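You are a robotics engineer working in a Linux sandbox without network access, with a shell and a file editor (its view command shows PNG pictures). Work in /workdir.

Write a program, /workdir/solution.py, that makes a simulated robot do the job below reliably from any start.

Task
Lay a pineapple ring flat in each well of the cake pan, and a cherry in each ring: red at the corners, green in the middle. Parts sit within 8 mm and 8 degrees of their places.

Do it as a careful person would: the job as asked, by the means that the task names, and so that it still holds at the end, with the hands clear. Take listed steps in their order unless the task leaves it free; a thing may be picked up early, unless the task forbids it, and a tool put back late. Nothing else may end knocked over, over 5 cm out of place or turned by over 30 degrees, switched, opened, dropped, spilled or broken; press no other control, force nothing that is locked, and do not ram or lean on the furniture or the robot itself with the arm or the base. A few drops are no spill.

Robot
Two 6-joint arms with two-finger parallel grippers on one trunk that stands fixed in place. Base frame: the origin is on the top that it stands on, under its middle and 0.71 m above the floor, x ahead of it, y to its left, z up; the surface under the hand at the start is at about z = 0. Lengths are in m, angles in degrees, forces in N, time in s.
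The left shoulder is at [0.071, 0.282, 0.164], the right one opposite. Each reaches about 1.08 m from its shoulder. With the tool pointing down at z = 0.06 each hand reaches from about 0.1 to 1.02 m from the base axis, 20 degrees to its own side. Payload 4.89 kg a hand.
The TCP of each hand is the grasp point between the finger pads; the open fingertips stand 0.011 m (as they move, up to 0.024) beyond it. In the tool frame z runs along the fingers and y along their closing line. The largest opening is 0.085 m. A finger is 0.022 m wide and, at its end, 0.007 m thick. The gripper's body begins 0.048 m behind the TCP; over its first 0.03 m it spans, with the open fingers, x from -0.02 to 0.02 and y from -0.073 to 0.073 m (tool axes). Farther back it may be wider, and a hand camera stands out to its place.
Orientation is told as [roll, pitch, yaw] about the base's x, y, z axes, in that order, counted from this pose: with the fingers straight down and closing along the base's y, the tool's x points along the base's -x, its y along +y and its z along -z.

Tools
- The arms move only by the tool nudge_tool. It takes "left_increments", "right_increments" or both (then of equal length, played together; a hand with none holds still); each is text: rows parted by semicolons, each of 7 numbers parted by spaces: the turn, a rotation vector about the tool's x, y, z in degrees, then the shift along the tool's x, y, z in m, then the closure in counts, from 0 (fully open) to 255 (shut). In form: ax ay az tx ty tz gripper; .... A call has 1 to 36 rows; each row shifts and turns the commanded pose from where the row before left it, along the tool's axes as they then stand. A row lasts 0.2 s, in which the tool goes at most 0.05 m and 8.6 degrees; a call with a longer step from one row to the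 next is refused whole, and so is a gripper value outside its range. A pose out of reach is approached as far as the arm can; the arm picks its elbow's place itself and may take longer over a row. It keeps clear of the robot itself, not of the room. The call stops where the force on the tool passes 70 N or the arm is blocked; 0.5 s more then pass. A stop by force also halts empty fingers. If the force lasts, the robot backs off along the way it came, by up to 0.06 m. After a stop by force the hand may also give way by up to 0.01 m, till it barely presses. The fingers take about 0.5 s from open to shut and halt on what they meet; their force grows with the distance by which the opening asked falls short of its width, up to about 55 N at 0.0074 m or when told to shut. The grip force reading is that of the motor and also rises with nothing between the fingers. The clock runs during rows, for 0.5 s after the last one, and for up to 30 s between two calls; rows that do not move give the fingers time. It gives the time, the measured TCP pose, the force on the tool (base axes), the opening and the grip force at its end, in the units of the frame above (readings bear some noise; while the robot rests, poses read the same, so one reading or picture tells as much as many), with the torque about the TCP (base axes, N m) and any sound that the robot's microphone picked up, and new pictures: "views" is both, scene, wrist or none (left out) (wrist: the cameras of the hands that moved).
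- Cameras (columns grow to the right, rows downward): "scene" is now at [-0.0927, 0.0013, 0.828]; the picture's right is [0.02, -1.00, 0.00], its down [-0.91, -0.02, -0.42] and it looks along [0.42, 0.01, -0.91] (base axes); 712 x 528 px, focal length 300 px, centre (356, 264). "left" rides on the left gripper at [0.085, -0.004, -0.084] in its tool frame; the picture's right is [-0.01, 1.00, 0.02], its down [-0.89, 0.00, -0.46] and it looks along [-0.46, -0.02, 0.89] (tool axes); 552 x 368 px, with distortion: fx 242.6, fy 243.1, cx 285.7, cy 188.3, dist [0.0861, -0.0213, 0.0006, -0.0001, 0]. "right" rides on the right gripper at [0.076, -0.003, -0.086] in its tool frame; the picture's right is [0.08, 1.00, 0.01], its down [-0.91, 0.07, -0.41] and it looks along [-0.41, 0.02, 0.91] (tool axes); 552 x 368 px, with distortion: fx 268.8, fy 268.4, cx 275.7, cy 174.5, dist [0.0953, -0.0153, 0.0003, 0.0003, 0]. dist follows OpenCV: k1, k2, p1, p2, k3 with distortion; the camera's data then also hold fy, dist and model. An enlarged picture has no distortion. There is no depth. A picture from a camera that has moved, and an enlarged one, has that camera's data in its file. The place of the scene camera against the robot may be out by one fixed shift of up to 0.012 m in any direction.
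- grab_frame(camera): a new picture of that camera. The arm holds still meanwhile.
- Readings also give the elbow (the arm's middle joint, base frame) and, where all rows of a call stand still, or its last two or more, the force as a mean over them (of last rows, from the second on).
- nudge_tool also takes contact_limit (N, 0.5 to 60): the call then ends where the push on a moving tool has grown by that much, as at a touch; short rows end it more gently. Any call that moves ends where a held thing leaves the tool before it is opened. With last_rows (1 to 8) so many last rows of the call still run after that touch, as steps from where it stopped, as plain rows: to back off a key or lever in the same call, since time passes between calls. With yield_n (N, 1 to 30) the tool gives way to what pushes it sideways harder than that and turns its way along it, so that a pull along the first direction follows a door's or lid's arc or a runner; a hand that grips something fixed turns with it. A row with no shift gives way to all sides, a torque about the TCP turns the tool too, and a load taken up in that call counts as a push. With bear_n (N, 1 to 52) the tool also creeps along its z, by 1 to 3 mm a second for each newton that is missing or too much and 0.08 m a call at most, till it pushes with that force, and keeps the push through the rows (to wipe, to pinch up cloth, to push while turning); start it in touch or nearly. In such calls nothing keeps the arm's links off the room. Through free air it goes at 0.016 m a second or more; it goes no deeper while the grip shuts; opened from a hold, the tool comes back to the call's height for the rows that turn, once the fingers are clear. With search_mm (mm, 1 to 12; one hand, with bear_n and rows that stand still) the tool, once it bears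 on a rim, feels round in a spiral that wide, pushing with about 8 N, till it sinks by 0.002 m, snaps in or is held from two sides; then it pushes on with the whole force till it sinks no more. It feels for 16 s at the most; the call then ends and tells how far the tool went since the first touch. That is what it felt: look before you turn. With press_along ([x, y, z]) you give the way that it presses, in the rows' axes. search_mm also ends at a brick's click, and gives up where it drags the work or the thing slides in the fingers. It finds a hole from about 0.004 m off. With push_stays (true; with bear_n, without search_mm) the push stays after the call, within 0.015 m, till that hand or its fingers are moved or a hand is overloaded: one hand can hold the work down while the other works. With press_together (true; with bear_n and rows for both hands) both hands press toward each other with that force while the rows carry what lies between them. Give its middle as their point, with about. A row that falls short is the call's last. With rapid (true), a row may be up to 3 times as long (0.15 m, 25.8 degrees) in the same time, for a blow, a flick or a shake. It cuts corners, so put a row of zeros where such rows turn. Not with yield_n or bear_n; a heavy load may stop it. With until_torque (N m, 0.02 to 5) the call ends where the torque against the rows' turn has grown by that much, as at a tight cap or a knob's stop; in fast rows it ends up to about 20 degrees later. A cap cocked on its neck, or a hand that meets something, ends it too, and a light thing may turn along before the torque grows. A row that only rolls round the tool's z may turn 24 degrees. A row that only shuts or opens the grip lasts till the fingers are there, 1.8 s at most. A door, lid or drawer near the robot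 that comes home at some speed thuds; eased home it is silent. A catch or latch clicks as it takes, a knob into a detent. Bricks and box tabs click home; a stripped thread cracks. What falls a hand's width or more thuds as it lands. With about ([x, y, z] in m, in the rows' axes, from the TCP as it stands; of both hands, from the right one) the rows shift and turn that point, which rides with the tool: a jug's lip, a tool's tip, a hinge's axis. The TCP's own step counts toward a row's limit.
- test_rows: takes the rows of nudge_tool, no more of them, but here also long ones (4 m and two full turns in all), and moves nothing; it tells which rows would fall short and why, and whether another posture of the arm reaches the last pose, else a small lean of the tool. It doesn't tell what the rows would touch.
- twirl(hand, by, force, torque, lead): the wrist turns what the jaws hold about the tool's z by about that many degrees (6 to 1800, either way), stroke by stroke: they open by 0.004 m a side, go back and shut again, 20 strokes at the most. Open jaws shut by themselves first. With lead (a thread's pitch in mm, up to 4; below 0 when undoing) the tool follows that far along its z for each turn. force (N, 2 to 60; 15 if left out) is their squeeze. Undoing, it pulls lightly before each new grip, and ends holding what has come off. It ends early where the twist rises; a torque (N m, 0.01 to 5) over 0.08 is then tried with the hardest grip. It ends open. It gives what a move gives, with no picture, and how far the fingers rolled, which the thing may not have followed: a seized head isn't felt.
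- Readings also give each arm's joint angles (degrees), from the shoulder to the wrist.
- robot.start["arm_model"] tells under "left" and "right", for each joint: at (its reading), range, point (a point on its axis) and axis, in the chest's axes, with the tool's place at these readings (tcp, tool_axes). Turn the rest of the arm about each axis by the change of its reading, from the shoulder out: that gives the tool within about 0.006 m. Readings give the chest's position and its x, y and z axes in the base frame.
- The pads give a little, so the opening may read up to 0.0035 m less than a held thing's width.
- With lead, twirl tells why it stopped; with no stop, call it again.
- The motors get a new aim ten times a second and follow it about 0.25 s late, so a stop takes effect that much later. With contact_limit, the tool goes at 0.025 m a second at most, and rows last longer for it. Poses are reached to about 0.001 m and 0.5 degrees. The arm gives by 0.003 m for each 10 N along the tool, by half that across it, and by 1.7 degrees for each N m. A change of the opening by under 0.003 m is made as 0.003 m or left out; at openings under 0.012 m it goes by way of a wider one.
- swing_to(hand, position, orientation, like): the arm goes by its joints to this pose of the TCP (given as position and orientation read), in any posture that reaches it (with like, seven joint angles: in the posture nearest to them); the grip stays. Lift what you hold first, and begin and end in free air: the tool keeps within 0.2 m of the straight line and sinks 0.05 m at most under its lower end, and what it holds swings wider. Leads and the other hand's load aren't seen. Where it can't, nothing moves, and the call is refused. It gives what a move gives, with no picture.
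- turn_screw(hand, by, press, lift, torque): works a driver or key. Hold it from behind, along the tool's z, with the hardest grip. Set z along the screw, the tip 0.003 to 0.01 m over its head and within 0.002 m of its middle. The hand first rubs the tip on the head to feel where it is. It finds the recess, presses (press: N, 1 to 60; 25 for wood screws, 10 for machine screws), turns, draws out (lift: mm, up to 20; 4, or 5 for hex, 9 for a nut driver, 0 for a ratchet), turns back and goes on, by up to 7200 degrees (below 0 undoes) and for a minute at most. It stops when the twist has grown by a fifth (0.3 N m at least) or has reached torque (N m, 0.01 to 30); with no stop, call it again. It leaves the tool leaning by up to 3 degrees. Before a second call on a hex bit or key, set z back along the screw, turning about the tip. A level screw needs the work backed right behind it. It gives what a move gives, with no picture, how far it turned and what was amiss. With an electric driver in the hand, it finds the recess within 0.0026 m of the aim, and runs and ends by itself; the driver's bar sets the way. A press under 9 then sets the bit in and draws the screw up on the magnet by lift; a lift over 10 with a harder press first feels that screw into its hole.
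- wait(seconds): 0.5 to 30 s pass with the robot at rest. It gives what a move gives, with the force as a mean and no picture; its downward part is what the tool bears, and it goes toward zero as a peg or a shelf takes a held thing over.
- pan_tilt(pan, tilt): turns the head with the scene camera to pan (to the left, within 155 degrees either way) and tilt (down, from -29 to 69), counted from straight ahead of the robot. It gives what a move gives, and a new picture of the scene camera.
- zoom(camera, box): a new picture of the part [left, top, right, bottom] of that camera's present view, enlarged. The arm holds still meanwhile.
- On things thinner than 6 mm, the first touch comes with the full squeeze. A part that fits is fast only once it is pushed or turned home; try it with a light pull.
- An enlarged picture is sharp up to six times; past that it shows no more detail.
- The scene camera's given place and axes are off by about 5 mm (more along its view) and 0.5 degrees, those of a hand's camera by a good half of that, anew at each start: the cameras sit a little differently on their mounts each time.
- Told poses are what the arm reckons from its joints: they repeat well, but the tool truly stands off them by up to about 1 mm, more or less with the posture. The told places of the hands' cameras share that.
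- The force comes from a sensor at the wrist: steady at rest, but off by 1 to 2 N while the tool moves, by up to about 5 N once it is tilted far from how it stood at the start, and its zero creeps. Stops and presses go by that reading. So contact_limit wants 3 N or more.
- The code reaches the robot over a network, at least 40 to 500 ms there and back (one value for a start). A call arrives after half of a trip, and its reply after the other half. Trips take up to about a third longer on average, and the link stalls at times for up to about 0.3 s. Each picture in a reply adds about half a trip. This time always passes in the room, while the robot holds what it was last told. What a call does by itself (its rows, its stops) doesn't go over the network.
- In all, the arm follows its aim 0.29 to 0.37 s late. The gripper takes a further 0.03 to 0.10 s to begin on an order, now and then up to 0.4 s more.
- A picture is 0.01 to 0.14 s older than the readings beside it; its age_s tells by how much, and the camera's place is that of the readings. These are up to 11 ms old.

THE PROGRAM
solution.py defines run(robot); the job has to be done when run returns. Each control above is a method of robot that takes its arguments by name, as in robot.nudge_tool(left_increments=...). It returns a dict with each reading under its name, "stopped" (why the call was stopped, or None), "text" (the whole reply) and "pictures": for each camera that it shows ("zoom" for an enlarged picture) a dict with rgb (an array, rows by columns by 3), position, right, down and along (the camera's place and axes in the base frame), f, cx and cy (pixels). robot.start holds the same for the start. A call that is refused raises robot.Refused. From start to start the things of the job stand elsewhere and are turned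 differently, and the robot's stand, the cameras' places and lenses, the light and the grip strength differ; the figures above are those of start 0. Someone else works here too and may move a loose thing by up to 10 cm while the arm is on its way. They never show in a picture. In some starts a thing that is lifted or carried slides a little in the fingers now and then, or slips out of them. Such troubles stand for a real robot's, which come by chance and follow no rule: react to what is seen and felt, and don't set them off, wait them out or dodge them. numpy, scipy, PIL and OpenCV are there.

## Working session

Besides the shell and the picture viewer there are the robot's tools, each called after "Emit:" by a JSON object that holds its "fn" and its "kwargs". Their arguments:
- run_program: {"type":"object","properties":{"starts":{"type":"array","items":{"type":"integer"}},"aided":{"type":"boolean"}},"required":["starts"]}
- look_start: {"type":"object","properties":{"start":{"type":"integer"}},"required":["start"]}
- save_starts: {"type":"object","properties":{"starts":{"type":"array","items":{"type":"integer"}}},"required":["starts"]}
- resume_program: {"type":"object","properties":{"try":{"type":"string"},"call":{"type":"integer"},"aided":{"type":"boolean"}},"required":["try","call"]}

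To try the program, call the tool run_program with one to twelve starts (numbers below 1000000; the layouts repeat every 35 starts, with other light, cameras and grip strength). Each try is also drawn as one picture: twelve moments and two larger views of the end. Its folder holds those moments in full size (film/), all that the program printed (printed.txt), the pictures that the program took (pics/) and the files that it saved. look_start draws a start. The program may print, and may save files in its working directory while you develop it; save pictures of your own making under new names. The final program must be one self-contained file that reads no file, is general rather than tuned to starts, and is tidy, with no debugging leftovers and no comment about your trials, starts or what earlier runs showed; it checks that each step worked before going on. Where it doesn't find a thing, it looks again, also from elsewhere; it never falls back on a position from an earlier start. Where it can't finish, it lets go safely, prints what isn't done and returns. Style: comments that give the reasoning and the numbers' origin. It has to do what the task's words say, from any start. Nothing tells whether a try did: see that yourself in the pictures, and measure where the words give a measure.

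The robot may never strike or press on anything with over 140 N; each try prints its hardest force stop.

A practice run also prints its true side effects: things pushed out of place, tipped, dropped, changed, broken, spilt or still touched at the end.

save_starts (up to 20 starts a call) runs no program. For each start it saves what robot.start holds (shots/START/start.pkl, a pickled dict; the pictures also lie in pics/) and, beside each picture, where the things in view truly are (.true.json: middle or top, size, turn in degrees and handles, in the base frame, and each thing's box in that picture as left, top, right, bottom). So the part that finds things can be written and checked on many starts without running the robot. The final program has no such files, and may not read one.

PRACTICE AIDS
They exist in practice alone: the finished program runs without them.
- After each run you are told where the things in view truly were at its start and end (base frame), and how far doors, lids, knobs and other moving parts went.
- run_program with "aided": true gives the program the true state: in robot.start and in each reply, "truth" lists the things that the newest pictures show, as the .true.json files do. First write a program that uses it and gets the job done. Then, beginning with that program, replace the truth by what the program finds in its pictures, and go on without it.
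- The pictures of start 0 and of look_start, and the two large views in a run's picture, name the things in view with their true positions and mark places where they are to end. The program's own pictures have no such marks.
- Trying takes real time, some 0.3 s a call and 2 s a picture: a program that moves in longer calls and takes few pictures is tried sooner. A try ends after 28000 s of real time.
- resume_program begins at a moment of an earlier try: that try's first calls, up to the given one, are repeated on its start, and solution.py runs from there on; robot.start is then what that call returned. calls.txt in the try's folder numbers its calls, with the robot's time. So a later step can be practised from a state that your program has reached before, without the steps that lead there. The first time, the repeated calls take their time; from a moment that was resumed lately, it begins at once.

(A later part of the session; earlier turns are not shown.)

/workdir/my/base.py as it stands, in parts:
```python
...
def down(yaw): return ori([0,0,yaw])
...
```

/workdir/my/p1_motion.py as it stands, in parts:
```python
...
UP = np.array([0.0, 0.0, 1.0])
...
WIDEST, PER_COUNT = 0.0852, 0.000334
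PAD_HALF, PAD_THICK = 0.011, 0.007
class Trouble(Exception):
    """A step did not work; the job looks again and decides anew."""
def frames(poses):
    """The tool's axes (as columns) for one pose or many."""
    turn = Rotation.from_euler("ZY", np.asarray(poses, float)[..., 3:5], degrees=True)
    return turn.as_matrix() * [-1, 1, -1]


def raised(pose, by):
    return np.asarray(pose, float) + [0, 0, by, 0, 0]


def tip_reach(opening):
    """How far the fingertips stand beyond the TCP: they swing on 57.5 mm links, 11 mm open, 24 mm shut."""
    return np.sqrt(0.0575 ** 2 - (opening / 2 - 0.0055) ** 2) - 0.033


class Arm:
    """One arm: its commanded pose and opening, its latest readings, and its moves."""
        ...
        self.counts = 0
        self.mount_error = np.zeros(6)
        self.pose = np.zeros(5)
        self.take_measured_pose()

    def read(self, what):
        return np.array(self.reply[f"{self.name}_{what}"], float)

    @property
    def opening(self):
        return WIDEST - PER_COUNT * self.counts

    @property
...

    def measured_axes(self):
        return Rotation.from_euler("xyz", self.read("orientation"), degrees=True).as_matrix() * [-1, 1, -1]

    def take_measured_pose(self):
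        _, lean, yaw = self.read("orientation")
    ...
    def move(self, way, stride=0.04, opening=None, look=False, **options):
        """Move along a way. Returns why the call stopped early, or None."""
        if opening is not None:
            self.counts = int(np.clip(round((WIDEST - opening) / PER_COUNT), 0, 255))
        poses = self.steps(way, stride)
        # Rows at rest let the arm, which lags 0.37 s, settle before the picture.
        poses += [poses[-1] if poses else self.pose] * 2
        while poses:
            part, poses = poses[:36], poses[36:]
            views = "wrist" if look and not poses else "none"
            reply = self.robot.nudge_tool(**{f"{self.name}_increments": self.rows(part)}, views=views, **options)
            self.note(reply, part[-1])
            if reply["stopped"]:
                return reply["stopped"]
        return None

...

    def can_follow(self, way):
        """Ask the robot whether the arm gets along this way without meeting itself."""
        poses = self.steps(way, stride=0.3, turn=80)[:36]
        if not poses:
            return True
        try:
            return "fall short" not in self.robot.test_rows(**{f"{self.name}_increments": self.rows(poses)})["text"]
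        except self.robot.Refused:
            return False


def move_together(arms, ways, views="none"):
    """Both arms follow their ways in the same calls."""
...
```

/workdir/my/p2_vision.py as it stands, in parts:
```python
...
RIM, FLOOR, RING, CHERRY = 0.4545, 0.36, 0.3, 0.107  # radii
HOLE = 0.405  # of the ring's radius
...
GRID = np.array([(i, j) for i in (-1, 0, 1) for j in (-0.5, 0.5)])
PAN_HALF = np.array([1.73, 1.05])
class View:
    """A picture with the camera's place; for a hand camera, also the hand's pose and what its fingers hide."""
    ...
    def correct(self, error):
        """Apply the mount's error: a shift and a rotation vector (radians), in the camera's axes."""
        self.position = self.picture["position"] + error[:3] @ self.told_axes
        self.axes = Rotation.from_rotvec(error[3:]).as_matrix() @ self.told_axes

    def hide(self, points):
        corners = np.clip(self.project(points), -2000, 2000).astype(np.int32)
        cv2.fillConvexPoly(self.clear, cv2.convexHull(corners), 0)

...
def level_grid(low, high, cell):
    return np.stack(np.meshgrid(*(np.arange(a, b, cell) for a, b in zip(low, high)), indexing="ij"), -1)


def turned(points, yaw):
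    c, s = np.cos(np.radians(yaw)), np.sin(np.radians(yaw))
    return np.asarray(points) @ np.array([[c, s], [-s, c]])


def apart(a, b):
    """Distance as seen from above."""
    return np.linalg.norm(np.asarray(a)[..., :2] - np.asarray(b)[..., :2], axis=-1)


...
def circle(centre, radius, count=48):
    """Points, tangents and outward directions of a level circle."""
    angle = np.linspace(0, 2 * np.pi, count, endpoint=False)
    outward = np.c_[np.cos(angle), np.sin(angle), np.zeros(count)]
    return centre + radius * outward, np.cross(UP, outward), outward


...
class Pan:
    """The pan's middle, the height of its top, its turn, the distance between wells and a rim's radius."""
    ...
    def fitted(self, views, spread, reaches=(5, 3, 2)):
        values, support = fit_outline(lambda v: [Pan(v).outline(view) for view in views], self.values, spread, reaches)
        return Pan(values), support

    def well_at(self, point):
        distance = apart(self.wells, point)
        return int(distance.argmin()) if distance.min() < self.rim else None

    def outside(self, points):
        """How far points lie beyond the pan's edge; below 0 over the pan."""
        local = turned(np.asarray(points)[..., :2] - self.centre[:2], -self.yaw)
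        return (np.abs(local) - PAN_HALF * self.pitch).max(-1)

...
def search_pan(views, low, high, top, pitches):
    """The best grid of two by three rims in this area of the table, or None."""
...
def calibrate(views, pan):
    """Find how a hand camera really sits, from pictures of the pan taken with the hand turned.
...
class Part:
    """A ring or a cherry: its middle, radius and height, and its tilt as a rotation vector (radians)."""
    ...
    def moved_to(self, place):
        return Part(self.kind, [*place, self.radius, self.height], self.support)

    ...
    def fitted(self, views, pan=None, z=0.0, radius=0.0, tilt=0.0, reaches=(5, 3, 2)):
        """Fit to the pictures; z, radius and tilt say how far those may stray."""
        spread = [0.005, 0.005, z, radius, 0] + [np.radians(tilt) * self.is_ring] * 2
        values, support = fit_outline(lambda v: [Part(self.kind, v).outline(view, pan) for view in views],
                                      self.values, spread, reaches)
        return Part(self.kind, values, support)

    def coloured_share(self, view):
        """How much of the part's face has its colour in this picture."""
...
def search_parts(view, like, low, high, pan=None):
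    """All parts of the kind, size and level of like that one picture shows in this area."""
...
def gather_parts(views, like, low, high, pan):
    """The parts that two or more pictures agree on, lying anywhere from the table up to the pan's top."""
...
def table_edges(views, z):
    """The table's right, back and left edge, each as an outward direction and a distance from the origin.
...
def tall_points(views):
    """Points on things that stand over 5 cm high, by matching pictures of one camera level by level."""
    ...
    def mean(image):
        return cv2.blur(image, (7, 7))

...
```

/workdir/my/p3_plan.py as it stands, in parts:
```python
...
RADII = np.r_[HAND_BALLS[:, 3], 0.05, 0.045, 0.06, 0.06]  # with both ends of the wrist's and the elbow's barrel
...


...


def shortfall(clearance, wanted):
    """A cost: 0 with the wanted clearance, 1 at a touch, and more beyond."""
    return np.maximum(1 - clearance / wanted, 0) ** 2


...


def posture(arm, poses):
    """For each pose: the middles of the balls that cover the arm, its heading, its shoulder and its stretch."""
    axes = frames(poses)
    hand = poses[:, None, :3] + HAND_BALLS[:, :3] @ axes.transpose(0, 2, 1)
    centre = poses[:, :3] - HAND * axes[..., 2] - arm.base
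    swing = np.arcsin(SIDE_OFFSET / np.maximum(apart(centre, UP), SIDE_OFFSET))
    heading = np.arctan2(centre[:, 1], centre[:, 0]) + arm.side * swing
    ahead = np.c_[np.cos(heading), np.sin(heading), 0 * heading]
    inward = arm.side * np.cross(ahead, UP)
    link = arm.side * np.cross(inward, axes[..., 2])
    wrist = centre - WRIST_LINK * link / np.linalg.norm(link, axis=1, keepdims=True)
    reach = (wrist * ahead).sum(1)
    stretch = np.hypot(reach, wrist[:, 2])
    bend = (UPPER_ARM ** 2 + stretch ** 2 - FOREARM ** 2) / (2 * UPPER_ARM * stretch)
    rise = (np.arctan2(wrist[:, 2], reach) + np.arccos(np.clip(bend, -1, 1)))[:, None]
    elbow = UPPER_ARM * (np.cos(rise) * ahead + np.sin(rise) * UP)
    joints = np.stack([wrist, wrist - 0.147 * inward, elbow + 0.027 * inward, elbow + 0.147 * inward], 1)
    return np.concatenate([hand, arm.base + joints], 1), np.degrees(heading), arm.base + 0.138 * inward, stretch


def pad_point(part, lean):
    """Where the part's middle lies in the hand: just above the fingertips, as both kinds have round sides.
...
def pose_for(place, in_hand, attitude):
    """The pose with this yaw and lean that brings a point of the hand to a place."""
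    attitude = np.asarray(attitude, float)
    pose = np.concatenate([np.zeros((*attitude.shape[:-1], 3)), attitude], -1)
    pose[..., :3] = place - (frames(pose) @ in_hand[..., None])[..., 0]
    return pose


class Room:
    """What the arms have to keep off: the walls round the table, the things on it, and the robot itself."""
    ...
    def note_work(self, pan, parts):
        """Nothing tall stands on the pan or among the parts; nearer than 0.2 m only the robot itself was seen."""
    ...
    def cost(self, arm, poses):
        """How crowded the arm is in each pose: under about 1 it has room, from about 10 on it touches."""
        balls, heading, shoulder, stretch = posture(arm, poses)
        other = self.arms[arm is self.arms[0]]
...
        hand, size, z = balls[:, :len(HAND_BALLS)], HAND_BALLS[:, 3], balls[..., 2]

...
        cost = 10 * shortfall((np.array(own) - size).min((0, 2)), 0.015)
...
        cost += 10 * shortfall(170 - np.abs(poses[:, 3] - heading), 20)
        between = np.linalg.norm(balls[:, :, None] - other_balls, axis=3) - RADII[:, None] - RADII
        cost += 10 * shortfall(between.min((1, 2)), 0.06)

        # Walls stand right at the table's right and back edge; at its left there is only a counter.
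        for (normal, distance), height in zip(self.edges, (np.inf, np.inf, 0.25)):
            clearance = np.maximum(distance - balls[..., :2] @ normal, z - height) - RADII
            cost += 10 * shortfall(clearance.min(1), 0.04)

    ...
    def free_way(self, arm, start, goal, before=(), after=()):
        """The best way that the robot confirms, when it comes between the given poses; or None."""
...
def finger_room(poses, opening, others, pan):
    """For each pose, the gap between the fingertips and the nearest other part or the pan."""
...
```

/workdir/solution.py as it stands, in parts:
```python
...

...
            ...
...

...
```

```bash
cd /workdir/my; python3 - <<'EOF'
s=open('p3_plan.py').read()
old=s[s.index("        # The distances that the robot keeps"):s.index("        cost += 10 * shortfall(170")]
s=s.replace(old,'''        # The robot keeps its hands this far from its upper arms, their feet and the head's post, and it
        # cannot fold an arm tighter than this (measured with test_rows, which has the last word).
        own = [from_segment(hand, shoulder, balls[:, -1]) - 0.097,
               from_segment(hand, other_shoulder, other_balls[:, -1]) - 0.097, apart(hand, UP) - 0.03]
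        own += [from_segment(hand, foot[None] * [1, 1, 0], foot[None]) - 0.085 for foot in (arm.base, other.base)]
        cost = 10 * shortfall((np.array(own) - size).min((0, 2)), 0.015)
        folded = np.min([stretch - 0.155, 0.8 - stretch, apart(hand[:, -1], arm.base) - 0.19], 0)
        cost += 10 * shortfall(folded, 0.015)
''')
s=s.replace('''def posture(arm''','''def from_segment(points, start, end):
    """For each pose, the distances of its points from its segment."""
    points, line = points - start[:, None], (end - start)[:, None]
    share = np.clip((points * line).sum(2) / (line * line).sum(2), 0, 1)
    return np.linalg.norm(points - share[..., None] * line, axis=2)


def posture(arm''')
open('p3_plan.py','w').write(s)
EOF
cat > p4_job.py <<'EOF'


# -------------------------------------------------------------------------------------------- the job

KINDS = ("ring", "red", "green")  # in the leaflet's order
WELLS_FOR = {"ring": range(6), "red": (0, 1, 4, 5), "green": (2, 3)}
TABLE_AREA = (-0.1, -0.72), (0.8, 0.72)
# Poses of the left hand; the right one mirrors them. They are above everything on the table, well inside
# its edges, and between them the hand cameras see all of it at least twice.
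LOOKOUTS = [(0.47, 0.26, 0.35, 0, 0), (0.47, 0.16, 0.35, 0, 0), (0.4, 0.21, 0.35, 0, 0),
            (0.32, 0.16, 0.38, 0, 35), (0.32, 0.26, 0.38, 0, 35)]
PARKED = (0.46, 0.22, 0.55, 0, 0)
GRIP, GRIP_PER_M = 5.5, 6000  # soft food dents from 7 N on; the grip grows by about 6 N for each mm of squeeze


def mirrored(pose, arm):
    return np.multiply(pose, [1, arm.side, 1, arm.side, 1])


def near(place, reach):
    return place[:2] - reach, place[:2] + reach


class Job:
    def __init__(self, robot):
        self.robot = robot
        self.arms = [Arm(robot, "left"), Arm(robot, "right")]
        self.room = self.pan = None
        self.depth = 0.0295  # of a well; measured once the parts are found
        self.parts = []
        self.squeeze = {True: 0.002, False: 0.0012}  # for a ring and for a cherry; tuned by the grip's reading
        self.surveys = 0

    # ---- what is where

    def sample(self, kind):
        """A part of this kit lying on a tray or on a well's floor, which are equally high."""
        radius, height = (RING, RING_HEIGHT) if kind == "ring" else (CHERRY, CHERRY_HEIGHT)
        height *= self.depth
        return Part(kind, [0, 0, self.pan.top - self.depth + height / 2, radius * self.pan.pitch, height])

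    def seat_of(self, part):
        """The well in which this part lies as the task asks, with a margin for the cameras; or None."""
        well = self.pan.well_at(part.place)
        if well not in WELLS_FOR[part.kind] or apart(part.place, self.pan.wells[well]) > 0.007:
            return None
        return well if part.tilt < 6 and part.foot < self.pan.top - self.depth + 0.006 else None

    def open_wells(self, kind):
        filled = [self.seat_of(part) for part in self.parts if part.kind == kind]
        return [well for well in WELLS_FOR[kind] if well not in filled]

    def view(self, arm):
        return View(arm.reply["pictures"][arm.name], arm)

    def look_over_table(self):
        """Pictures of the whole table; each survey takes them from slightly different places."""
        shift = np.r_[0.025 * turned([1, 0], 110 * self.surveys) * (self.surveys > 0), 0, 0, 0]
        self.surveys += 1
        views = []
        for pose in LOOKOUTS:
            ways = [[raised(arm.pose, max(0.35 - arm.pose[2], 0)), mirrored(pose + shift, arm)] for arm in self.arms]
            move_together(self.arms, ways, "wrist")
            views += [self.view(arm) for arm in self.arms]
        move_together(self.arms, [[mirrored(PARKED, arm)] for arm in self.arms])
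        return views

    def set_up(self):
        views = self.look_over_table()
        # The pan is about 3 cm high, and its wells lie 8 to 12 cm apart.
        pan = search_pan(views[::2], (0.02, -0.42), (0.65, 0.42), 0.028, np.arange(0.078, 0.117, 0.003))
        if pan:
            pan, support = pan.fitted(views[::2], [0.01, 0.01, 0.02, 3, 0.005, 0.003])
        if not pan or support < 0.35:
            raise Trouble("the pan was not found")
        self.room = Room(self.arms, table_edges(views, 0), tall_points(views[::2]) + tall_points(views[1::2]))
        self.room.note_work(pan, [])
        pans = [self.calibrate_camera(arm, pan) for arm in self.arms[::-1]]
        self.pan = Pan(np.mean([pan.values for pan in pans], 0))
        for view in views:
            view.correct(view.arm.mount_error)
        self.take_stock(views)

    def calibrate_camera(self, arm, pan):
        views = []
        for z, yaw in ((0.17, -130), (0.17, -40), (0.17, 50), (0.1, 0)):
            spots = pan.centre[:2] + level_grid((-0.08, -0.08), (0.081, 0.081), 0.02).reshape(-1, 2)
            poses = np.c_[spots, np.tile([z, yaw * arm.side, 0], (len(spots), 1))]
            self.go(arm, poses[np.argmin(self.room.cost(arm, poses) + 10 * apart(spots, pan.centre))], look=True)
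            views.append(self.view(arm))
        error, pan, support = calibrate(views, pan)
        if support < 0.45:
            raise Trouble(f"the {arm.name} camera's pictures of the pan do not agree")
        arm.mount_error = error
        return pan

    def take_stock(self, views):
        self.parts = [part for kind in KINDS
                      for part in gather_parts(views, self.sample(kind), *TABLE_AREA, self.pan)[:len(WELLS_FOR[kind])]]
        if self.parts:
            self.depth = float(np.clip(self.pan.top - np.median([part.foot for part in self.parts]), 0.024, 0.036))
        self.room.note_work(self.pan, self.parts)

    def follow_pan(self, view):
        """Bring the pan's place up to date, with what lies in it. Returns how far a well has moved."""
        spread = [0.005, 0.005, 0, 2, 0, 0]
        pan, support = self.pan.fitted([view], spread, (8, 4, 2))
        if support < 0.5:
            pan = search_pan([view], *near(self.pan.centre, 0.3), self.pan.top, [self.pan.pitch])
            if pan:
                yaw = self.pan.yaw + (pan.yaw - self.pan.yaw + 90) % 180 - 90
                pan, support = Pan([*pan.centre, yaw, *self.pan.values[4:]]).fitted([view], spread, (8, 4, 2))
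        if support < 0.5:
            raise Trouble("the pan is not where it was")
        for k, part in enumerate(self.parts):
            if self.pan.outside(part.place) < 0:
                carried = pan.centre[:2] + turned((part.place - self.pan.centre)[:2], pan.yaw - self.pan.yaw)
                self.parts[k] = Part(part.kind, [*carried, *part.values[2:]], part.support)
        moved, self.pan = apart(pan.wells, self.pan.wells).max(), pan
        return moved

    def find_again(self, part, view):
        """The part as this picture shows it, if it still lies about where it did."""
        found = search_parts(view, part, *near(part.place, 2.2 * part.radius + 0.015), self.pan)
        found = [other for other in found if apart(other.place, part.place) < 0.012]
        guess = part.moved_to(found[0].place) if found else part
        seen = guess.fitted([view], self.pan, radius=0.0005)
        if seen.support < 0.45 or seen.coloured_share(view) < 0.6:
            raise Trouble(f"a {NAMES[part.kind]} is not where it was")
        return seen

    # ---- moving

    def go(self, arm, goal, **options):
        """Take a free way to a pose, after the other arm has made room."""
        other = self.arms[arm is self.arms[0]]
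        if goal[2] < PARKED[2]:
            self.park(other)
        way = self.room.free_way(arm, arm.pose, goal)
        if way is None:
            raise Trouble(f"the {arm.name} arm has no free way")
        arm.follow(way, **options)

    def park(self, arm):
        if np.linalg.norm(arm.pose[:3] - mirrored(PARKED, arm)[:3]) > 0.01:
            self.go(arm, mirrored(PARKED, arm))

    def plan(self, part, well):
        """Choose the arm, its attitude for taking the part and its yaw for laying it down.

        The lean stays the same throughout, so that the part stays level. It is needed close to an arm's foot.
        """
        yaws, leans = np.arange(-180, 181, 15.0), np.arange(0, 41, 10.0)
        attitudes = np.array([(yaw, lean) for lean in leans for yaw in yaws])
        in_hand = pad_point(part, attitudes[:, 1])
        takes, lays = (pose_for(place, in_hand, attitudes) for place in (part.place, self.pan.wells[well]))
        others = [other for other in self.parts if other is not part]
        fingers = 5 * shortfall(finger_room(takes, 2 * part.radius + CLEARANCE, others, self.pan), 0.006)
        options = []
        for arm in self.arms:
            take, lay = (np.maximum(self.room.cost(arm, poses), self.room.cost(arm, raised(poses, up)))
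                         for poses, up in ((takes, HOVER), (lays, ABOVE_PAN)))
            take = take + fingers + (attitudes[:, 1] / 20) ** 2 + np.abs(attitudes[:, 0] - arm.pose[3]) / 1000
            turn = np.abs(yaws[:, None] - yaws) / 500
            total = take.reshape(len(leans), -1, 1) + lay.reshape(len(leans), 1, -1) + turn
            for k, costs in enumerate(total.reshape(len(attitudes), -1) + 3 * (arm.side * part.place[1] < 0)):
                options.append((costs.min(), arm, takes[k], [(yaws[j], attitudes[k, 1]) for j in np.argsort(costs)[[0, 2]]]))
        options.sort(key=lambda option: option[0])
        for cost, arm, take, attitudes in options[:4] + options[4:40:3]:
            if cost > 30:
                break
            self.park(self.arms[arm is self.arms[0]])
            hover = raised(take, HOVER)
            approach = self.room.free_way(arm, arm.pose, hover, after=[take])
            for attitude in attitudes if approach is not None else ():
                lay = pose_for(self.pan.wells[well], pad_point(part, attitude[1]), attitude)
                carry = self.room.free_way(arm, hover, raised(lay, ABOVE_PAN), approach, [raised(lay, -0.015)])
                if carry is not None:
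                    return arm, approach, attitude
        raise Trouble(f"a {NAMES[part.kind]} is out of reach")

    # ---- handling

    def grip(self, arm, part):
        """Close just enough to hold the part; the jaws take no step under 3 mm, so they reopen between tries."""
        squeeze = self.squeeze[part.is_ring]
        for _ in range(4):
            arm.follow([], opening=2 * part.radius - squeeze)
            force = float(arm.read("grasp_force"))
            squeeze += (GRIP - force) / GRIP_PER_M * (0.5 if arm.holds else 1.2)
            if force > 3:
                self.squeeze[part.is_ring] = squeeze
                return
            arm.follow([], opening=arm.opening + 0.005)
        raise Trouble(f"the fingers found no {NAMES[part.kind]}")

    def take(self, arm, approach, part):
        """Pick the part up. Returns it, and its place in the hand."""
        attitude, sample = approach[-1][3:], self.sample(part.kind)
        arm.follow(approach, opening=2 * sample.radius + CLEARANCE, look=True)
        views = [self.view(arm)]
        seen = self.find_again(sample.moved_to(part.place), views[0])
        in_hand = pad_point(sample, attitude[1])
        # A last look with the fingertips 5 mm over it; the two pictures together also give its height.
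        arm.follow([raised(pose_for(seen.place, in_hand, attitude), seen.height / 2 + 0.01)], stride=0.015, look=True)
        views.append(self.view(arm))
        seen = self.find_again(seen, views[1]).fitted(views, self.pan, z=0.002, radius=0.0005)
        pose = pose_for(seen.place, in_hand, attitude)
        arm.follow([np.r_[pose[:2], arm.pose[2:]], pose], stride=0.003, contact_limit=4)
        self.grip(arm, sample)
        self.parts.remove(part)
        in_hand = (seen.place - arm.read("position")) @ arm.measured_axes() * [1, 0, 1]
        arm.follow([raised(pose, HOVER)], stride=0.015)
        if not arm.holds:
            raise Trouble(f"a {NAMES[part.kind]} slipped out")
        return seen, in_hand

    def look_with_load(self, arm, part, in_hand):
        """See where the part now sits in the fingers and where the pan is. Returns that place and the pan's move."""
        view = self.view(arm)
        if not arm.holds:
            raise Trouble(f"a {NAMES[part.kind]} slipped out")
        held = part.moved_to(view.tcp + view.tool @ in_hand).fitted([view], z=0.002, tilt=5, reaches=(12, 6, 3, 2))
        view.hide(np.concatenate([circle(held.place + UP * z, held.radius + 0.002)[0] for z in (-0.01, 0.01)]))
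        self.held = held
        if held.support > 0.4:
            in_hand = (held.place - view.tcp) @ view.tool * [1, 0, 1]
        return in_hand, self.follow_pan(view)

    def lay(self, arm, part, in_hand, well, attitude):
        """Lower the part into a well as far as the fingers fit, let go, and see how it lies."""
        for _ in range(4):
            self.go(arm, raised(pose_for(self.pan.wells[well], in_hand, attitude), ABOVE_PAN), stride=0.03, look=True)
            in_hand, moved = self.look_with_load(arm, part, in_hand)
            if moved < 0.01:
                arm.follow([raised(pose_for(self.pan.wells[well], in_hand, attitude), 0.015)], stride=0.012, look=True)
                in_hand, moved = self.look_with_load(arm, part, in_hand)
                if moved < 0.005:
                    break
                arm.follow([raised(arm.pose, ABOVE_PAN)], stride=0.015)
        else:
            raise Trouble("the pan does not stay put")
        level = pose_for(self.pan.wells[well], in_hand, attitude)
        tips = level[2] + (frames(level) @ [-PAD_HALF, 0, tip_reach(arm.opening)])[2]
        # Beside a ring the fingers fit only 6 mm into the well; with a cherry they stop just over the ring.
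        lowest = self.pan.top - 0.006 if part.is_ring else self.sample("ring").top + 0.002
        if arm.move([np.r_[level[:2], arm.pose[2:]], raised(level, lowest - tips)], stride=0.003, contact_limit=3):
            arm.follow([raised(arm.pose, 0.003)], stride=0.003)
        arm.follow([], opening=float(arm.read("width")) + 0.004)
        arm.follow([raised(arm.pose, 0.015)], stride=0.008)
        arm.follow([raised(level, ABOVE_PAN + 0.02)], stride=0.02, opening=0.07, look=True)
        view = self.view(arm)
        self.follow_pan(view)
        laid = self.find_again(part.moved_to([*self.pan.wells[well, :2], self.sample(part.kind).place[2]]), view)
        self.parts.append(laid.fitted([view], self.pan, z=0.002, tilt=5))

    def next_task(self):
        """The next part and its well, or None. Far wells come first, so no load passes over finished ones."""
        for kind in KINDS:
            wells = self.open_wells(kind)
            loose = [part for part in self.parts if part.kind == kind and self.seat_of(part) is None]
            if wells and not loose:
                raise Trouble(f"a {NAMES[kind]} was not found")
            if wells:
                part = min(loose, key=lambda part: apart(part.place, self.pan.centre))
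                return part, max(wells, key=lambda well: apart(self.pan.wells[well], np.mean([p.place for p in loose], 0)))
        return None

    def work(self):
        while task := self.next_task():
            part, well = task
            arm, approach, attitude = self.plan(part, well)
            self.lay(arm, *self.take(arm, approach, part), well, attitude)

    def withdraw(self):
        for arm in self.arms:
            if arm.pose[2] < 0.09:
                arm.move([raised(arm.pose, 0.09 - arm.pose[2])], stride=0.015)
        for arm in self.arms if self.room else ():
            self.park(arm)
            arm.move([], opening=WIDEST)


def run(robot):
    job = Job(robot)
    for _ in range(4):
        try:
            if job.pan:
                views = job.look_over_table()
                job.follow_pan(views[4])
                job.take_stock(views)
            else:
                job.set_up()
            job.work()
            job.withdraw()
            return
        except Trouble as trouble:
            print("Looking again:", trouble)
            job.withdraw()
EOF
python3 - <<'EOF'
s=open('p2_vision.py').read()
s=s.replace('''HOLE = 0.405  # of the ring's radius
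''','''HOLE = 0.405  # of the ring's radius
RING_HEIGHT, CHERRY_HEIGHT = 0.445, 0.65  # of a well's depth
''')
open('p2_vision.py','w').write(s)
s=open('p3_plan.py').read()
s=s.replace('''HOVER = 0.06  # lifts a part from a tray to about 3 cm over the pan: clear of it, and no long way to fall
''','')
s=s.replace('''        other_balls, _, other_shoulder, _ = posture(other, other.pose[None])''','''        other_balls, _, other_shoulder, _ = posture(other, mirrored(PARKED, other)[None])''')
s=s.replace('''

def shortfall(''','''PARKED = (0.46, 0.22, 0.55, 0, 0)  # the idle hand waits above the working one's wrist


def mirrored(pose, arm):
    """A pose of the left hand, as it applies to this arm."""
    return np.multiply(pose, [1, arm.side, 1, arm.side, 1])


def shortfall(''')
open('p3_plan.py','w').write(s)
s=open('p4_job.py').read()
s=s.replace('''PARKED = (0.46, 0.22, 0.55, 0, 0)
''','''# A part travels this far over its tray and over the pan's top: clear of both, with no long way to fall.
HOVER, ABOVE_PAN = 0.06, 0.037
CLEARANCE = 0.01  # the fingers come down this much wider apart than the part
''').replace('''def mirrored(pose, arm):
    return np.multiply(pose, [1, arm.side, 1, arm.side, 1])


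''','').replace('''KINDS = ("ring", "red", "green")  # in the leaflet's order
''','''KINDS = ("ring", "red", "green")  # in the leaflet's order
NAMES = {"ring": "pineapple ring", "red": "red cherry", "green": "green cherry"}
''')
open('p4_job.py','w').write(s)
s=open('p1_motion.py').read()
s=s.replace('''    def measured_axes(self):''','''    @property
    def holds(self):
        return self.read("grasp_force") > 1  # empty jaws at rest read up to 0.3 N

    def measured_axes(self):''').replace('''    def can_follow(self, way):''','''    def follow(self, way, **options):
        """Move along a way on which nothing should stop the arm."""
        if stopped := self.move(way, **options):
            raise Trouble(stopped)

    def can_follow(self, way):''').replace('''"""Follow a way. Returns why''','''"""Move along a way. Returns why''')
open('p1_motion.py','w').write(s)
EOF
cat > zz_debug.py <<'EOF'


import pickle as _pk, time as _time, traceback as _tb
_run = run
def run(robot):
    out=open('dbg.txt','w'); log=[]; st={'truth':[], 'tests':0,'clock':0}
    def say(*a): print('%6.1f'%st['clock'],*a,file=out,flush=True)
    f=lambda v,k=1e3,n=1:np.round(np.asarray(v,float)*k,n).tolist()
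    class R:
        start=robot.start; Refused=robot.Refused
        def __getattr__(s,name):
            def call(**k):
                r=getattr(robot,name)(**k)
                if name=='test_rows':
                    st['tests']+=1
                    if 'fall short' in r['text']: say('  test:',r['text'][:150].replace('\n',' '))
                    return r
                st['clock']=r.get('clock',st['clock'])
                if r.get('stopped'): say('  STOP',r['stopped'])
                if 'sound' in r.get('text','') or 'thud' in r.get('text',''): say('  SOUND',[l for l in r['text'].split('\n') if 'sound' in l or 'thud' in l])
                if r.get('pictures'):
                    st['truth']=r.get('truth') or []
                    q=dict(r); q['pictures']={c:{a:b for a,b in p.items() if a!='rgb'} for c,p in r['pictures'].items()}; log.append(q)
                return r
            return call
    def terr(p):
        T=[t for t in st['truth'] if t['name']==NAMES[p.kind]]
        if not T: return ''
        t=min(T,key=lambda t:np.linalg.norm(p.place-t['centre'])); return 'err %s ttilt %s'%(f(p.place-t['centre']),t['tilt'])
    def show(p): return '%s %s r%.1f h%.1f tilt%.1f s%.2f %s'%(p.kind,f(p.place),p.radius*1e3,p.height*1e3,p.tilt,p.support,terr(p))
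    def perr(p):
        T=[t for t in st['truth'] if 'pan' in t['name']]
        return 'pan %s yaw%.1f pitch%.1f'%(f(p.centre),p.yaw,p.pitch*1e3)+(' err %s'%f(p.centre-[*T[0]['centre'][:2],T[0]['foot_top_z'][1]]) if T else '')
    undo=[]
    def wrap(cls,name,after):
        if not hasattr(cls,name): return
        old=getattr(cls,name); undo.append((cls,name,old))
        def new(s,*a,**k):
            if cls is Job: st['job']=s
            try: r=old(s,*a,**k)
            except Trouble as e: say('TROUBLE in',name,'pic',len(log)-1,e); raise
            after(s,a,r); return r
        setattr(cls,name,new)
    wrap(Job,'calibrate_camera',lambda s,a,r:say('cal',a[0].name,f(a[0].mount_error),perr(r)))
    wrap(Job,'take_stock',lambda s,a,r:say('stock depth %.1f'%(s.depth*1e3),perr(s.pan),[round(float(d),3) for n,d in s.room.edges],*['\n        '+show(p)+' seat %s'%s.seat_of(p) for p in s.parts]))
    wrap(Job,'plan',lambda s,a,r:say('PLAN',a[0].kind,'well',a[1],r[0].name,'take',f(r[1][-1],1,3),'lay',f(r[2],1),'zmax %.2f'%r[1][1:,2].max(),'tests',st['tests']))
    wrap(Job,'find_again',lambda s,a,r:say('  seen pic',len(log)-1,show(r)))
    wrap(Job,'grip',lambda s,a,r:say('  grip',a[0].read('width'),a[0].read('grasp_force'),a[0].read('contact_force'),f(list(s.squeeze.values()))))
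    wrap(Job,'take',lambda s,a,r:say('  took',show(r[0]),'in hand',f(r[1])))
    wrap(Job,'look_with_load',lambda s,a,r:say('  held pic',len(log)-1,show(s.held),'in hand',f(r[0]),'F',a[0].read('grasp_force'),perr(s.pan)))
    wrap(Job,'lay',lambda s,a,r:say('  laid',show(s.parts[-1]),'off %.1f'%(1e3*apart(s.pan.wells,s.parts[-1].place).min()),'seat',s.seat_of(s.parts[-1])))
    t0=_time.process_time(); t1=_time.time()
    try: _run(R())
    except Exception: say(_tb.format_exc()); raise
    finally:
        for c,n,o in undo: setattr(c,n,o)
        j=st.get('job'); say('cpu %.0f wall %.0f pics %d'%(_time.process_time()-t0,_time.time()-t1,len(log)))
        start={k:v for k,v in robot.start.items() if k!='pictures'}
        _pk.dump(dict(start=start,log=log,mount={a.name:a.mount_error for a in j.arms} if j else None,pan=j.pan.values if j and j.pan else None,room=(j.room.edges,j.room.taken) if j and j.room else None),open('dbg.pkl','wb'))
EOF
cat > build.sh <<'EOF'
#!/bin/sh
cd /workdir/my; cat p[0-9]_*.py "$@" > ../solution.py; python3 -c "import ast;ast.parse(open('/workdir/solution.py').read())"; wc -l ../solution.py
EOF
chmod +x build.sh; ./build.sh zz_debug.py; python3 --version; df -h /workdir | tail -1
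```

```text
1145 ../solution.py
Python 3.13.15
/dev/vda        252G  1.8G   80G   3% /
```

Emit:
{"fn": "run_program", "kwargs": {"starts": [0], "aided": true}}

```text
start 0: the program ran to its end; ended at 459 s after 209 calls; force stops 0; side effects: cake cherry2 broken; picture: runs/011_start0/film.png
truly, at the start (base frame, m): grey cake pan middle [0.281, 0.027, 0.016], turned -83.0 degrees; pineapple ring middle [0.216, 0.424, 0.01], turned 95.0 degrees; pineapple ring middle [0.224, 0.33, 0.01], turned 142.0 degrees; pineapple ring middle [0.3, 0.431, 0.01], turned -171.0 degrees; pineapple ring middle [0.308, 0.338, 0.01], turned -124.0 degrees; pineapple ring middle [0.383, 0.439, 0.01], turned -77.0 degrees; pineapple ring middle [0.392, 0.345, 0.01], turned -30.0 degrees; red cherry middle [0.284, -0.345, 0.013], turned -78.0 degrees; green cherry middle [0.239, -0.212, 0.013], turned -114.0 degrees; red cherry middle [0.28, -0.245, 0.013], turned -29.0 degrees; red cherry middle [0.323, -0.251, 0.013], turned 83.0 degrees; green cherry middle [0.208, -0.28, 0.013], turned 21.0 degrees; red cherry middle [0.234, -0.307, 0.013], turned -95.0 degrees; lid middle [0.542, 0.289, 0.1], turned 101.0 degrees; tea tin middle [0.542, 0.289, 0.052], turned 101.0 degrees; cake leaflet middle [0.566, -0.074, 0.124], turned -92.0 degrees
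truly, at the end (base frame, m): grey cake pan middle [0.281, 0.027, 0.016], turned -83.0 degrees; pineapple ring middle [0.33, 0.029, 0.01], turned 47.0 degrees; pineapple ring middle [0.244, -0.076, 0.01], turned 144.0 degrees; pineapple ring middle [0.217, 0.121, 0.01], turned -169.0 degrees; pineapple ring middle [0.342, -0.063, 0.01], turned -123.0 degrees; pineapple ring middle [0.315, 0.132, 0.01], turned -77.0 degrees; pineapple ring middle [0.231, 0.022, 0.01], turned -30.0 degrees; red cherry middle [0.284, -0.345, 0.013], turned -78.0 degrees; green cherry middle [0.239, -0.212, 0.013], turned -114.0 degrees; red cherry middle [0.281, -0.246, 0.013], turned -27.0 degrees; red cherry middle [0.324, -0.251, 0.013], turned 83.0 degrees; green cherry middle [0.208, -0.28, 0.013], turned 21.0 degrees; red cherry middle [0.234, -0.307, 0.013], turned -95.0 degrees
Looking again: the fingers found no pineapple ring
Looking again: the fingers found no pineapple ring
Looking again: stopped in row 2 (right hand): the held thing left the tool; the commanded pose is now the measured one
Looking again: the fingers found no red cherry
```

```bash
cd /workdir; cut -c1-230 runs/011_start0/dbg.txt | grep -v "^        " | sed -n '1,32p;60,200p'; sed -n 4,15p runs/011_start0/dbg.txt
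```

```text
  46.0 cal right [-3.7, 0.5, 1.0, -4.9, 0.4, 1.6] pan [281.0, 27.3, 32.0] yaw97.4 pitch97.2 err [0.0, 0.3, -0.0]
  68.3 cal left [0.7, 1.1, 5.0, 4.1, 4.8, 2.7] pan [281.1, 27.2, 32.0] yaw97.4 pitch97.5 err [0.1, 0.2, 0.0]
  68.3 stock depth 29.1 pan [281.1, 27.3, 32.0] yaw97.4 pitch97.3 err [0.1, 0.3, -0.0] [0.559, 0.679, 0.565] 
  68.3 PLAN ring well 1 left take [0.225, 0.33, 0.085, -30.0, 20.0] lay [-30.0, 20.0] zmax 0.09 tests 11
  81.8   seen pic 13 ring [224.8, 330.2, 7.7] r30.1 h12.9 tilt0.0 s1.00 err [0.8, 0.2, -2.3] ttilt 0
  84.1   seen pic 14 ring [224.7, 330.0, 7.7] r30.3 h12.9 tilt0.0 s0.86 err [0.7, 0.0, -2.3] ttilt 0
  88.6   grip 0.0576 4.7 [-0.7 -0.5  1.5] [2.1, 1.2]
  91.0   took ring [224.7, 330.1, 8.0] r30.2 h12.9 tilt0.0 s0.93 err [0.7, 0.1, -2.0] ttilt 0 in hand [-6.0, 0.0, 18.0]
  95.7   held pic 15 ring [246.2, -75.9, 73.4] r30.2 h12.9 tilt4.3 s0.67 err [1.2, -0.9, -1.6] ttilt 1 in hand [-5.5, 0.0, 12.8] F 5.6 pan [280.7, 26.6, 32.0] yaw97.3 pitch97.3 err [-0.3, -0.4, -0.0]
  97.8   held pic 16 ring [244.3, -75.2, 47.5] r30.2 h12.9 tilt2.0 s0.72 err [0.3, -0.2, -0.5] ttilt 1 in hand [-4.5, 0.0, 12.0] F 4.9 pan [280.5, 26.7, 32.0] yaw97.5 pitch97.3 err [-0.5, -0.3, -0.0]
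 106.2   seen pic 17 ring [244.0, -75.9, 9.4] r29.6 h12.9 tilt0.0 s1.00 err [0.0, 0.1, -0.6] ttilt 0
 106.2   laid ring [244.4, -76.1, 8.4] r29.6 h12.9 tilt2.0 s1.00 err [0.4, -0.1, -1.6] ttilt 0 off 0.4 seat 1
 106.2 PLAN ring well 0 left take [0.309, 0.338, 0.084, -30.0, 10.0] lay [-30.0, 10.0] zmax 0.09 tests 14
 110.6   seen pic 18 ring [308.6, 337.4, 7.5] r30.2 h12.9 tilt0.0 s0.96 err [0.6, -0.6, -2.5] ttilt 0
 112.9   seen pic 19 ring [308.8, 337.4, 7.5] r30.3 h12.9 tilt0.0 s0.90 err [0.8, -0.6, -2.5] ttilt 0
 117.4   grip 0.0573 4.2 [-0.4  0.   0.6] [2.2, 1.2]
 119.8   took ring [308.4, 337.6, 8.3] r30.1 h12.9 tilt0.0 s0.94 err [0.4, -0.4, -1.7] ttilt 0 in hand [-3.2, -0.0, 17.3]
 124.5   held pic 20 ring [342.4, -63.8, 72.0] r30.1 h12.9 tilt2.9 s0.64 err [1.4, -0.8, -1.0] ttilt 0 in hand [-3.9, 0.0, 13.7] F 4.3 pan [281.2, 26.9, 32.0] yaw97.4 pitch97.3 err [0.2, -0.1, -0.0]
 126.6   held pic 21 ring [341.3, -63.0, 47.6] r30.1 h12.9 tilt2.5 s0.61 err [1.3, -0.0, -0.4] ttilt 0 in hand [-3.3, 0.0, 13.4] F 3.9 pan [281.4, 27.0, 32.0] yaw97.4 pitch97.3 err [0.4, 0.0, -0.0]
 135.1   seen pic 22 ring [341.6, -62.8, 9.4] r29.6 h12.9 tilt0.0 s1.00 err [-0.4, 0.2, -0.6] ttilt 0
 135.1   laid ring [341.9, -62.9, 8.7] r29.6 h12.9 tilt1.5 s1.00 err [-0.1, 0.1, -1.3] ttilt 0 off 0.6 seat 0
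 135.1 PLAN ring well 3 left take [0.392, 0.345, 0.085, -30.0, 0.0] lay [-30.0, 0.0] zmax 0.09 tests 17
 139.4   seen pic 23 ring [392.0, 344.9, 8.0] r30.2 h12.9 tilt0.0 s0.94 err [0.0, -0.1, -2.0] ttilt 0
 141.7   seen pic 24 ring [392.3, 345.2, 8.0] r30.1 h12.9 tilt0.0 s0.78 err [0.3, 0.2, -2.0] ttilt 0
 155.6 TROUBLE in grip pic 24 the fingers found no pineapple ring
 155.6 TROUBLE in take pic 24 the fingers found no pineapple ring
 179.7 stock depth 29.1 pan [281.7, 27.9, 32.0] yaw97.3 pitch97.3 err [0.7, 0.9, -0.0] [0.559, 0.679, 0.565] 
 179.7 PLAN ring well 3 left take [0.392, 0.346, 0.085, -30.0, 0.0] lay [-30.0, 0.0] zmax 0.32 tests 20
 193.7   seen pic 30 ring [392.2, 345.2, 7.9] r30.2 h13.0 tilt0.0 s0.91 err [0.2, 0.2, -2.1] ttilt 0
 196.0   seen pic 31 ring [392.7, 345.2, 7.9] r30.3 h13.0 tilt0.0 s0.76 err [0.7, 0.2, -2.1] ttilt 0
 210.2 TROUBLE in grip pic 31 the fingers found no pineapple ring
 210.2 TROUBLE in take pic 31 the fingers found no pineapple ring
 336.7   laid ring [217.6, 121.1, 8.6] r29.6 h12.8 tilt2.1 s1.00 err [0.6, 0.1, -1.4] ttilt 0 off 3.8 seat 5
 336.7 PLAN ring well 4 left take [0.384, 0.439, 0.085, -30.0, 10.0] lay [-30.0, 10.0] zmax 0.09 tests 32
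 340.9   seen pic 52 ring [383.7, 439.1, 8.3] r30.0 h12.8 tilt0.0 s0.98 err [0.7, 0.1, -1.7] ttilt 0
 343.2   seen pic 53 ring [383.7, 439.0, 8.3] r30.0 h12.8 tilt0.0 s0.80 err [0.7, 0.0, -1.7] ttilt 0
 356.0   grip 0.054 5.9 [-0.3  0.5  1.3] [3.5, 1.2]
 358.4   took ring [383.8, 439.0, 8.1] r30.1 h12.8 tilt0.0 s0.90 err [0.8, -0.0, -1.9] ttilt 0 in hand [-2.5, -0.0, 16.7]
 362.6   held pic 54 ring [317.3, 128.6, 68.5] r30.1 h12.8 tilt4.5 s0.36 err [-0.7, -0.4, -9.5] ttilt 12 in hand [-2.5, -0.0, 16.7] F 5.0 pan [281.0, 27.5, 32.0] yaw97.4 pitch97.3 err [-0.0, 0.5, -0.0]
 364.7   held pic 55 ring [320.0, 131.0, 48.2] r30.1 h12.8 tilt9.0 s0.35 err [2.0, 2.0, -7.8] ttilt 12 in hand [-2.5, -0.0, 16.7] F 4.6 pan [281.1, 27.7, 32.0] yaw97.3 pitch97.3 err [0.1, 0.7, -0.0]
 373.0   seen pic 56 ring [315.1, 132.4, 9.5] r29.7 h12.8 tilt0.0 s0.98 err [0.1, 0.4, -0.5] ttilt 0
 373.0   laid ring [315.5, 132.2, 8.4] r29.7 h12.8 tilt2.4 s0.98 err [0.5, 0.2, -1.6] ttilt 0 off 1.9 seat 4
 377.8 PLAN red well 4 right take [0.28, -0.244, 0.095, 45.0, 0.0] lay [45.0, 0.0] zmax 0.32 tests 36
 382.4   seen pic 57 red [279.5, -244.0, 13.5] r9.9 h18.8 tilt0.0 s1.00 err [-0.5, 1.0, 0.5] ttilt 0
 384.5   seen pic 58 red [279.4, -244.2, 13.5] r9.9 h18.8 tilt0.0 s1.00 err [-0.6, 0.8, 0.5] ttilt 0
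 394.6   STOP stopped in row 2 (right hand): the held thing left the tool; the commanded pose is now the measured one
 394.6 TROUBLE in grip pic 58 stopped in row 2 (right hand): the held thing left the tool; the commanded pose is now the measured one
 394.6 TROUBLE in take pic 58 stopped in row 2 (right hand): the held thing left the tool; the commanded pose is now the measured one
 418.4 stock depth 28.6 pan [281.6, 27.8, 32.0] yaw97.4 pitch97.3 err [0.6, 0.8, -0.0] [0.559, 0.679, 0.565] 
 418.4 PLAN red well 4 right take [0.28, -0.244, 0.095, 45.0, 0.0] lay [45.0, 0.0] zmax 0.32 tests 39
 432.9   seen pic 64 red [281.0, -245.5, 12.9] r10.4 h18.6 tilt0.0 s0.50 err [2.0, -1.5, -0.1] ttilt 0
 435.0   seen pic 65 red [281.4, -245.3, 12.9] r10.6 h18.6 tilt0.0 s0.47 err [2.4, -1.3, -0.1] ttilt 0
 449.4 TROUBLE in grip pic 65 the fingers found no red cherry
 449.4 TROUBLE in take pic 65 the fingers found no red cherry
 459.3 cpu 58 wall 471 pics 66
        ring [392.4, 345.5, 8.0] r29.8 h13.1 tilt0.0 s1.00 err [0.4, 0.5, -2.0] ttilt 0 seat None 
        ring [300.3, 431.5, 8.0] r29.7 h13.1 tilt0.0 s1.00 err [0.3, 0.5, -2.0] ttilt 0 seat None 
        ring [384.2, 438.7, 8.9] r29.8 h13.1 tilt0.0 s0.99 err [1.2, -0.3, -1.1] ttilt 0 seat None 
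        ring [308.7, 337.9, 7.5] r29.8 h13.1 tilt0.0 s0.99 err [0.7, -0.1, -2.5] ttilt 0 seat None 
        ring [224.9, 330.4, 7.7] r29.6 h13.1 tilt0.0 s1.00 err [0.9, 0.4, -2.3] ttilt 0 seat None 
        ring [216.7, 423.5, 8.6] r29.7 h13.1 tilt0.0 s0.99 err [0.7, -0.5, -1.4] ttilt 0 seat None 
        red [279.8, -243.9, 13.6] r9.8 h19.2 tilt0.0 s1.00 err [-0.2, 1.1, 0.6] ttilt 0 seat None 
        red [323.5, -250.1, 13.3] r9.8 h19.2 tilt0.0 s1.00 err [0.5, 0.9, 0.3] ttilt 0 seat None 
        red [284.5, -343.8, 13.6] r9.8 h19.2 tilt0.0 s0.98 err [0.5, 1.2, 0.6] ttilt 0 seat None 
        red [233.7, -306.0, 13.5] r9.6 h19.2 tilt0.0 s1.00 err [-0.3, 1.0, 0.5] ttilt 0 seat None 
        green [239.6, -212.0, 13.1] r10.0 h19.2 tilt0.0 s1.00 err [0.6, -0.0, 0.1] ttilt 0 seat None 
        green [208.4, -279.2, 13.3] r10.0 h19.2 tilt0.0 s1.00 err [0.4, 0.8, 0.3] ttilt 0 seat None
```

```bash
cd /workdir; ls runs/011_start0/pics | grep png | tr '\n' ' ' | cut -c1-1500; grep -n "grip\|TROUBLE in grip\|PLAN" runs/011_start0/dbg.txt | cut -c1-110; ls runs/011_start0/film; sed -n 150,175p runs/011_start0/calls.txt | tr '\n' ';'
```

```text
000_left.png 000_right.png 000_scene.png 001_left.png 001_right.png 002_left.png 002_right.png 004_left.png 004_right.png 005_left.png 005_right.png 006_left.png 006_right.png 011_right.png 014_right.png 016_right.png 019_right.png 024_left.png 027_left.png 029_left.png 032_left.png 036_left.png 037_left.png 044_left.png 045_left.png 051_left.png 054_left.png 056_left.png 062_left.png 064_left.png 069_left.png 072_left.png 074_left.png 092_left.png 092_right.png 093_left.png 093_right.png 094_left.png 094_right.png 095_left.png 095_right.png 097_left.png 097_right.png 102_left.png 103_left.png 120_left.png 120_right.png 121_left.png 121_right.png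 123_left.png 123_right.png 124_left.png 124_right.png 125_left.png 125_right.png 130_left.png 131_left.png 141_left.png 142_left.png 147_left.png 150_left.png 151_left.png 159_left.png 160_left.png 165_left.png 168_left.png 169_left.png 175_left.png 176_left.png 180_left.png 184_left.png 185_left.png 197_left.png 198_left.png 202_left.png 208_right.png 209_right.png 222_left.png 222_right.png 223_left.png 223_right.png 224_left.png 224_right.png 225_left.png 225_right.png 226_left.png 226_right.png 231_right.png 232_right.png 
16:  68.3 PLAN ring well 1 left take [0.225, 0.33, 0.085, -30.0, 20.0] lay [-30.0, 20.0] zmax 0.09 tests 11
19:  88.6   grip 0.0576 4.7 [-0.7 -0.5  1.5] [2.1, 1.2]
25: 106.2 PLAN ring well 0 left take [0.309, 0.338, 0.084, -30.0, 10.0] lay [-30.0, 10.0] zmax 0.09 tests 14
28: 117.4   grip 0.0573 4.2 [-0.4  0.   0.6] [2.2, 1.2]
34: 135.1 PLAN ring well 3 left take [0.392, 0.345, 0.085, -30.0, 0.0] lay [-30.0, 0.0] zmax 0.09 tests 17
37: 155.6 TROUBLE in grip pic 24 the fingers found no pineapple ring
52: 179.7 PLAN ring well 3 left take [0.392, 0.346, 0.085, -30.0, 0.0] lay [-30.0, 0.0] zmax 0.32 tests 20
55: 210.2 TROUBLE in grip pic 31 the fingers found no pineapple ring
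70: 234.4 PLAN ring well 3 left take [0.392, 0.345, 0.085, -30.0, 0.0] lay [-30.0, 0.0] zmax 0.32 tests 23
73: 260.7   grip 0.0555 10.6 [0.3 0.  0.1] [2.3, 1.2]
79: 277.9 PLAN ring well 2 left take [0.219, 0.422, 0.086, -30.0, 30.0] lay [-75.0, 30.0] zmax 0.09 tests 26
82: 291.7   grip 0.0543 5.4 [-1.4 -0.2  5.5] [2.6, 1.2]
88: 308.4 PLAN ring well 5 left take [0.3, 0.431, 0.087, -45.0, 10.0] lay [-45.0, 10.0] zmax 0.09 tests 29
91: 319.5   grip 0.0549 3.7 [0.  0.2 1. ] [2.8, 1.2]
97: 336.7 PLAN ring well 4 left take [0.384, 0.439, 0.085, -30.0, 10.0] lay [-30.0, 10.0] zmax 0.09 tests 32
100: 356.0   grip 0.054 5.9 [-0.3  0.5  1.3] [3.5, 1.2]
106: 377.8 PLAN red well 4 right take [0.28, -0.244, 0.095, 45.0, 0.0] lay [45.0, 0.0] zmax 0.32 tests 36
110: 394.6 TROUBLE in grip pic 58 stopped in row 2 (right hand): the held thing left the tool; the commanded p
125: 418.4 PLAN red well 4 right take [0.28, -0.244, 0.095, 45.0, 0.0] lay [45.0, 0.0] zmax 0.32 tests 39
128: 449.4 TROUBLE in grip pic 65 the fingers found no red cherry
00_0s.png
01_34s.png
02_57s.png
03_91s.png
04_111s.png
05_139s.png
06_164s.png
07_213s.png
08_258s.png
09_320s.png
10_378s.png
11_459s.png
150 337.1 s test_rows;151 340.9 s nudge_tool;152 343.2 s nudge_tool;153 346.3 s nudge_tool;154 347.7 s nudge_tool;155 348.9 s nudge_tool;156 350.3 s nudge_tool;157 351.6 s nudge_tool;158 353.0 s nudge_tool;159 354.4 s nudge_tool;160 356.0 s nudge_tool;161 358.4 s nudge_tool;162 358.6 s test_rows;163 362.6 s nudge_tool;164 364.7 s nudge_tool;165 367.9 s nudge_tool;166 369.0 s nudge_tool;167 371.0 s nudge_tool;168 373.0 s nudge_tool;169 373.4 s test_rows;170 377.8 s nudge_tool;171 377.9 s test_rows;172 378.0 s test_rows;173 382.4 s nudge_tool;174 384.5 s nudge_tool;175 387.8 s nudge_tool;
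```

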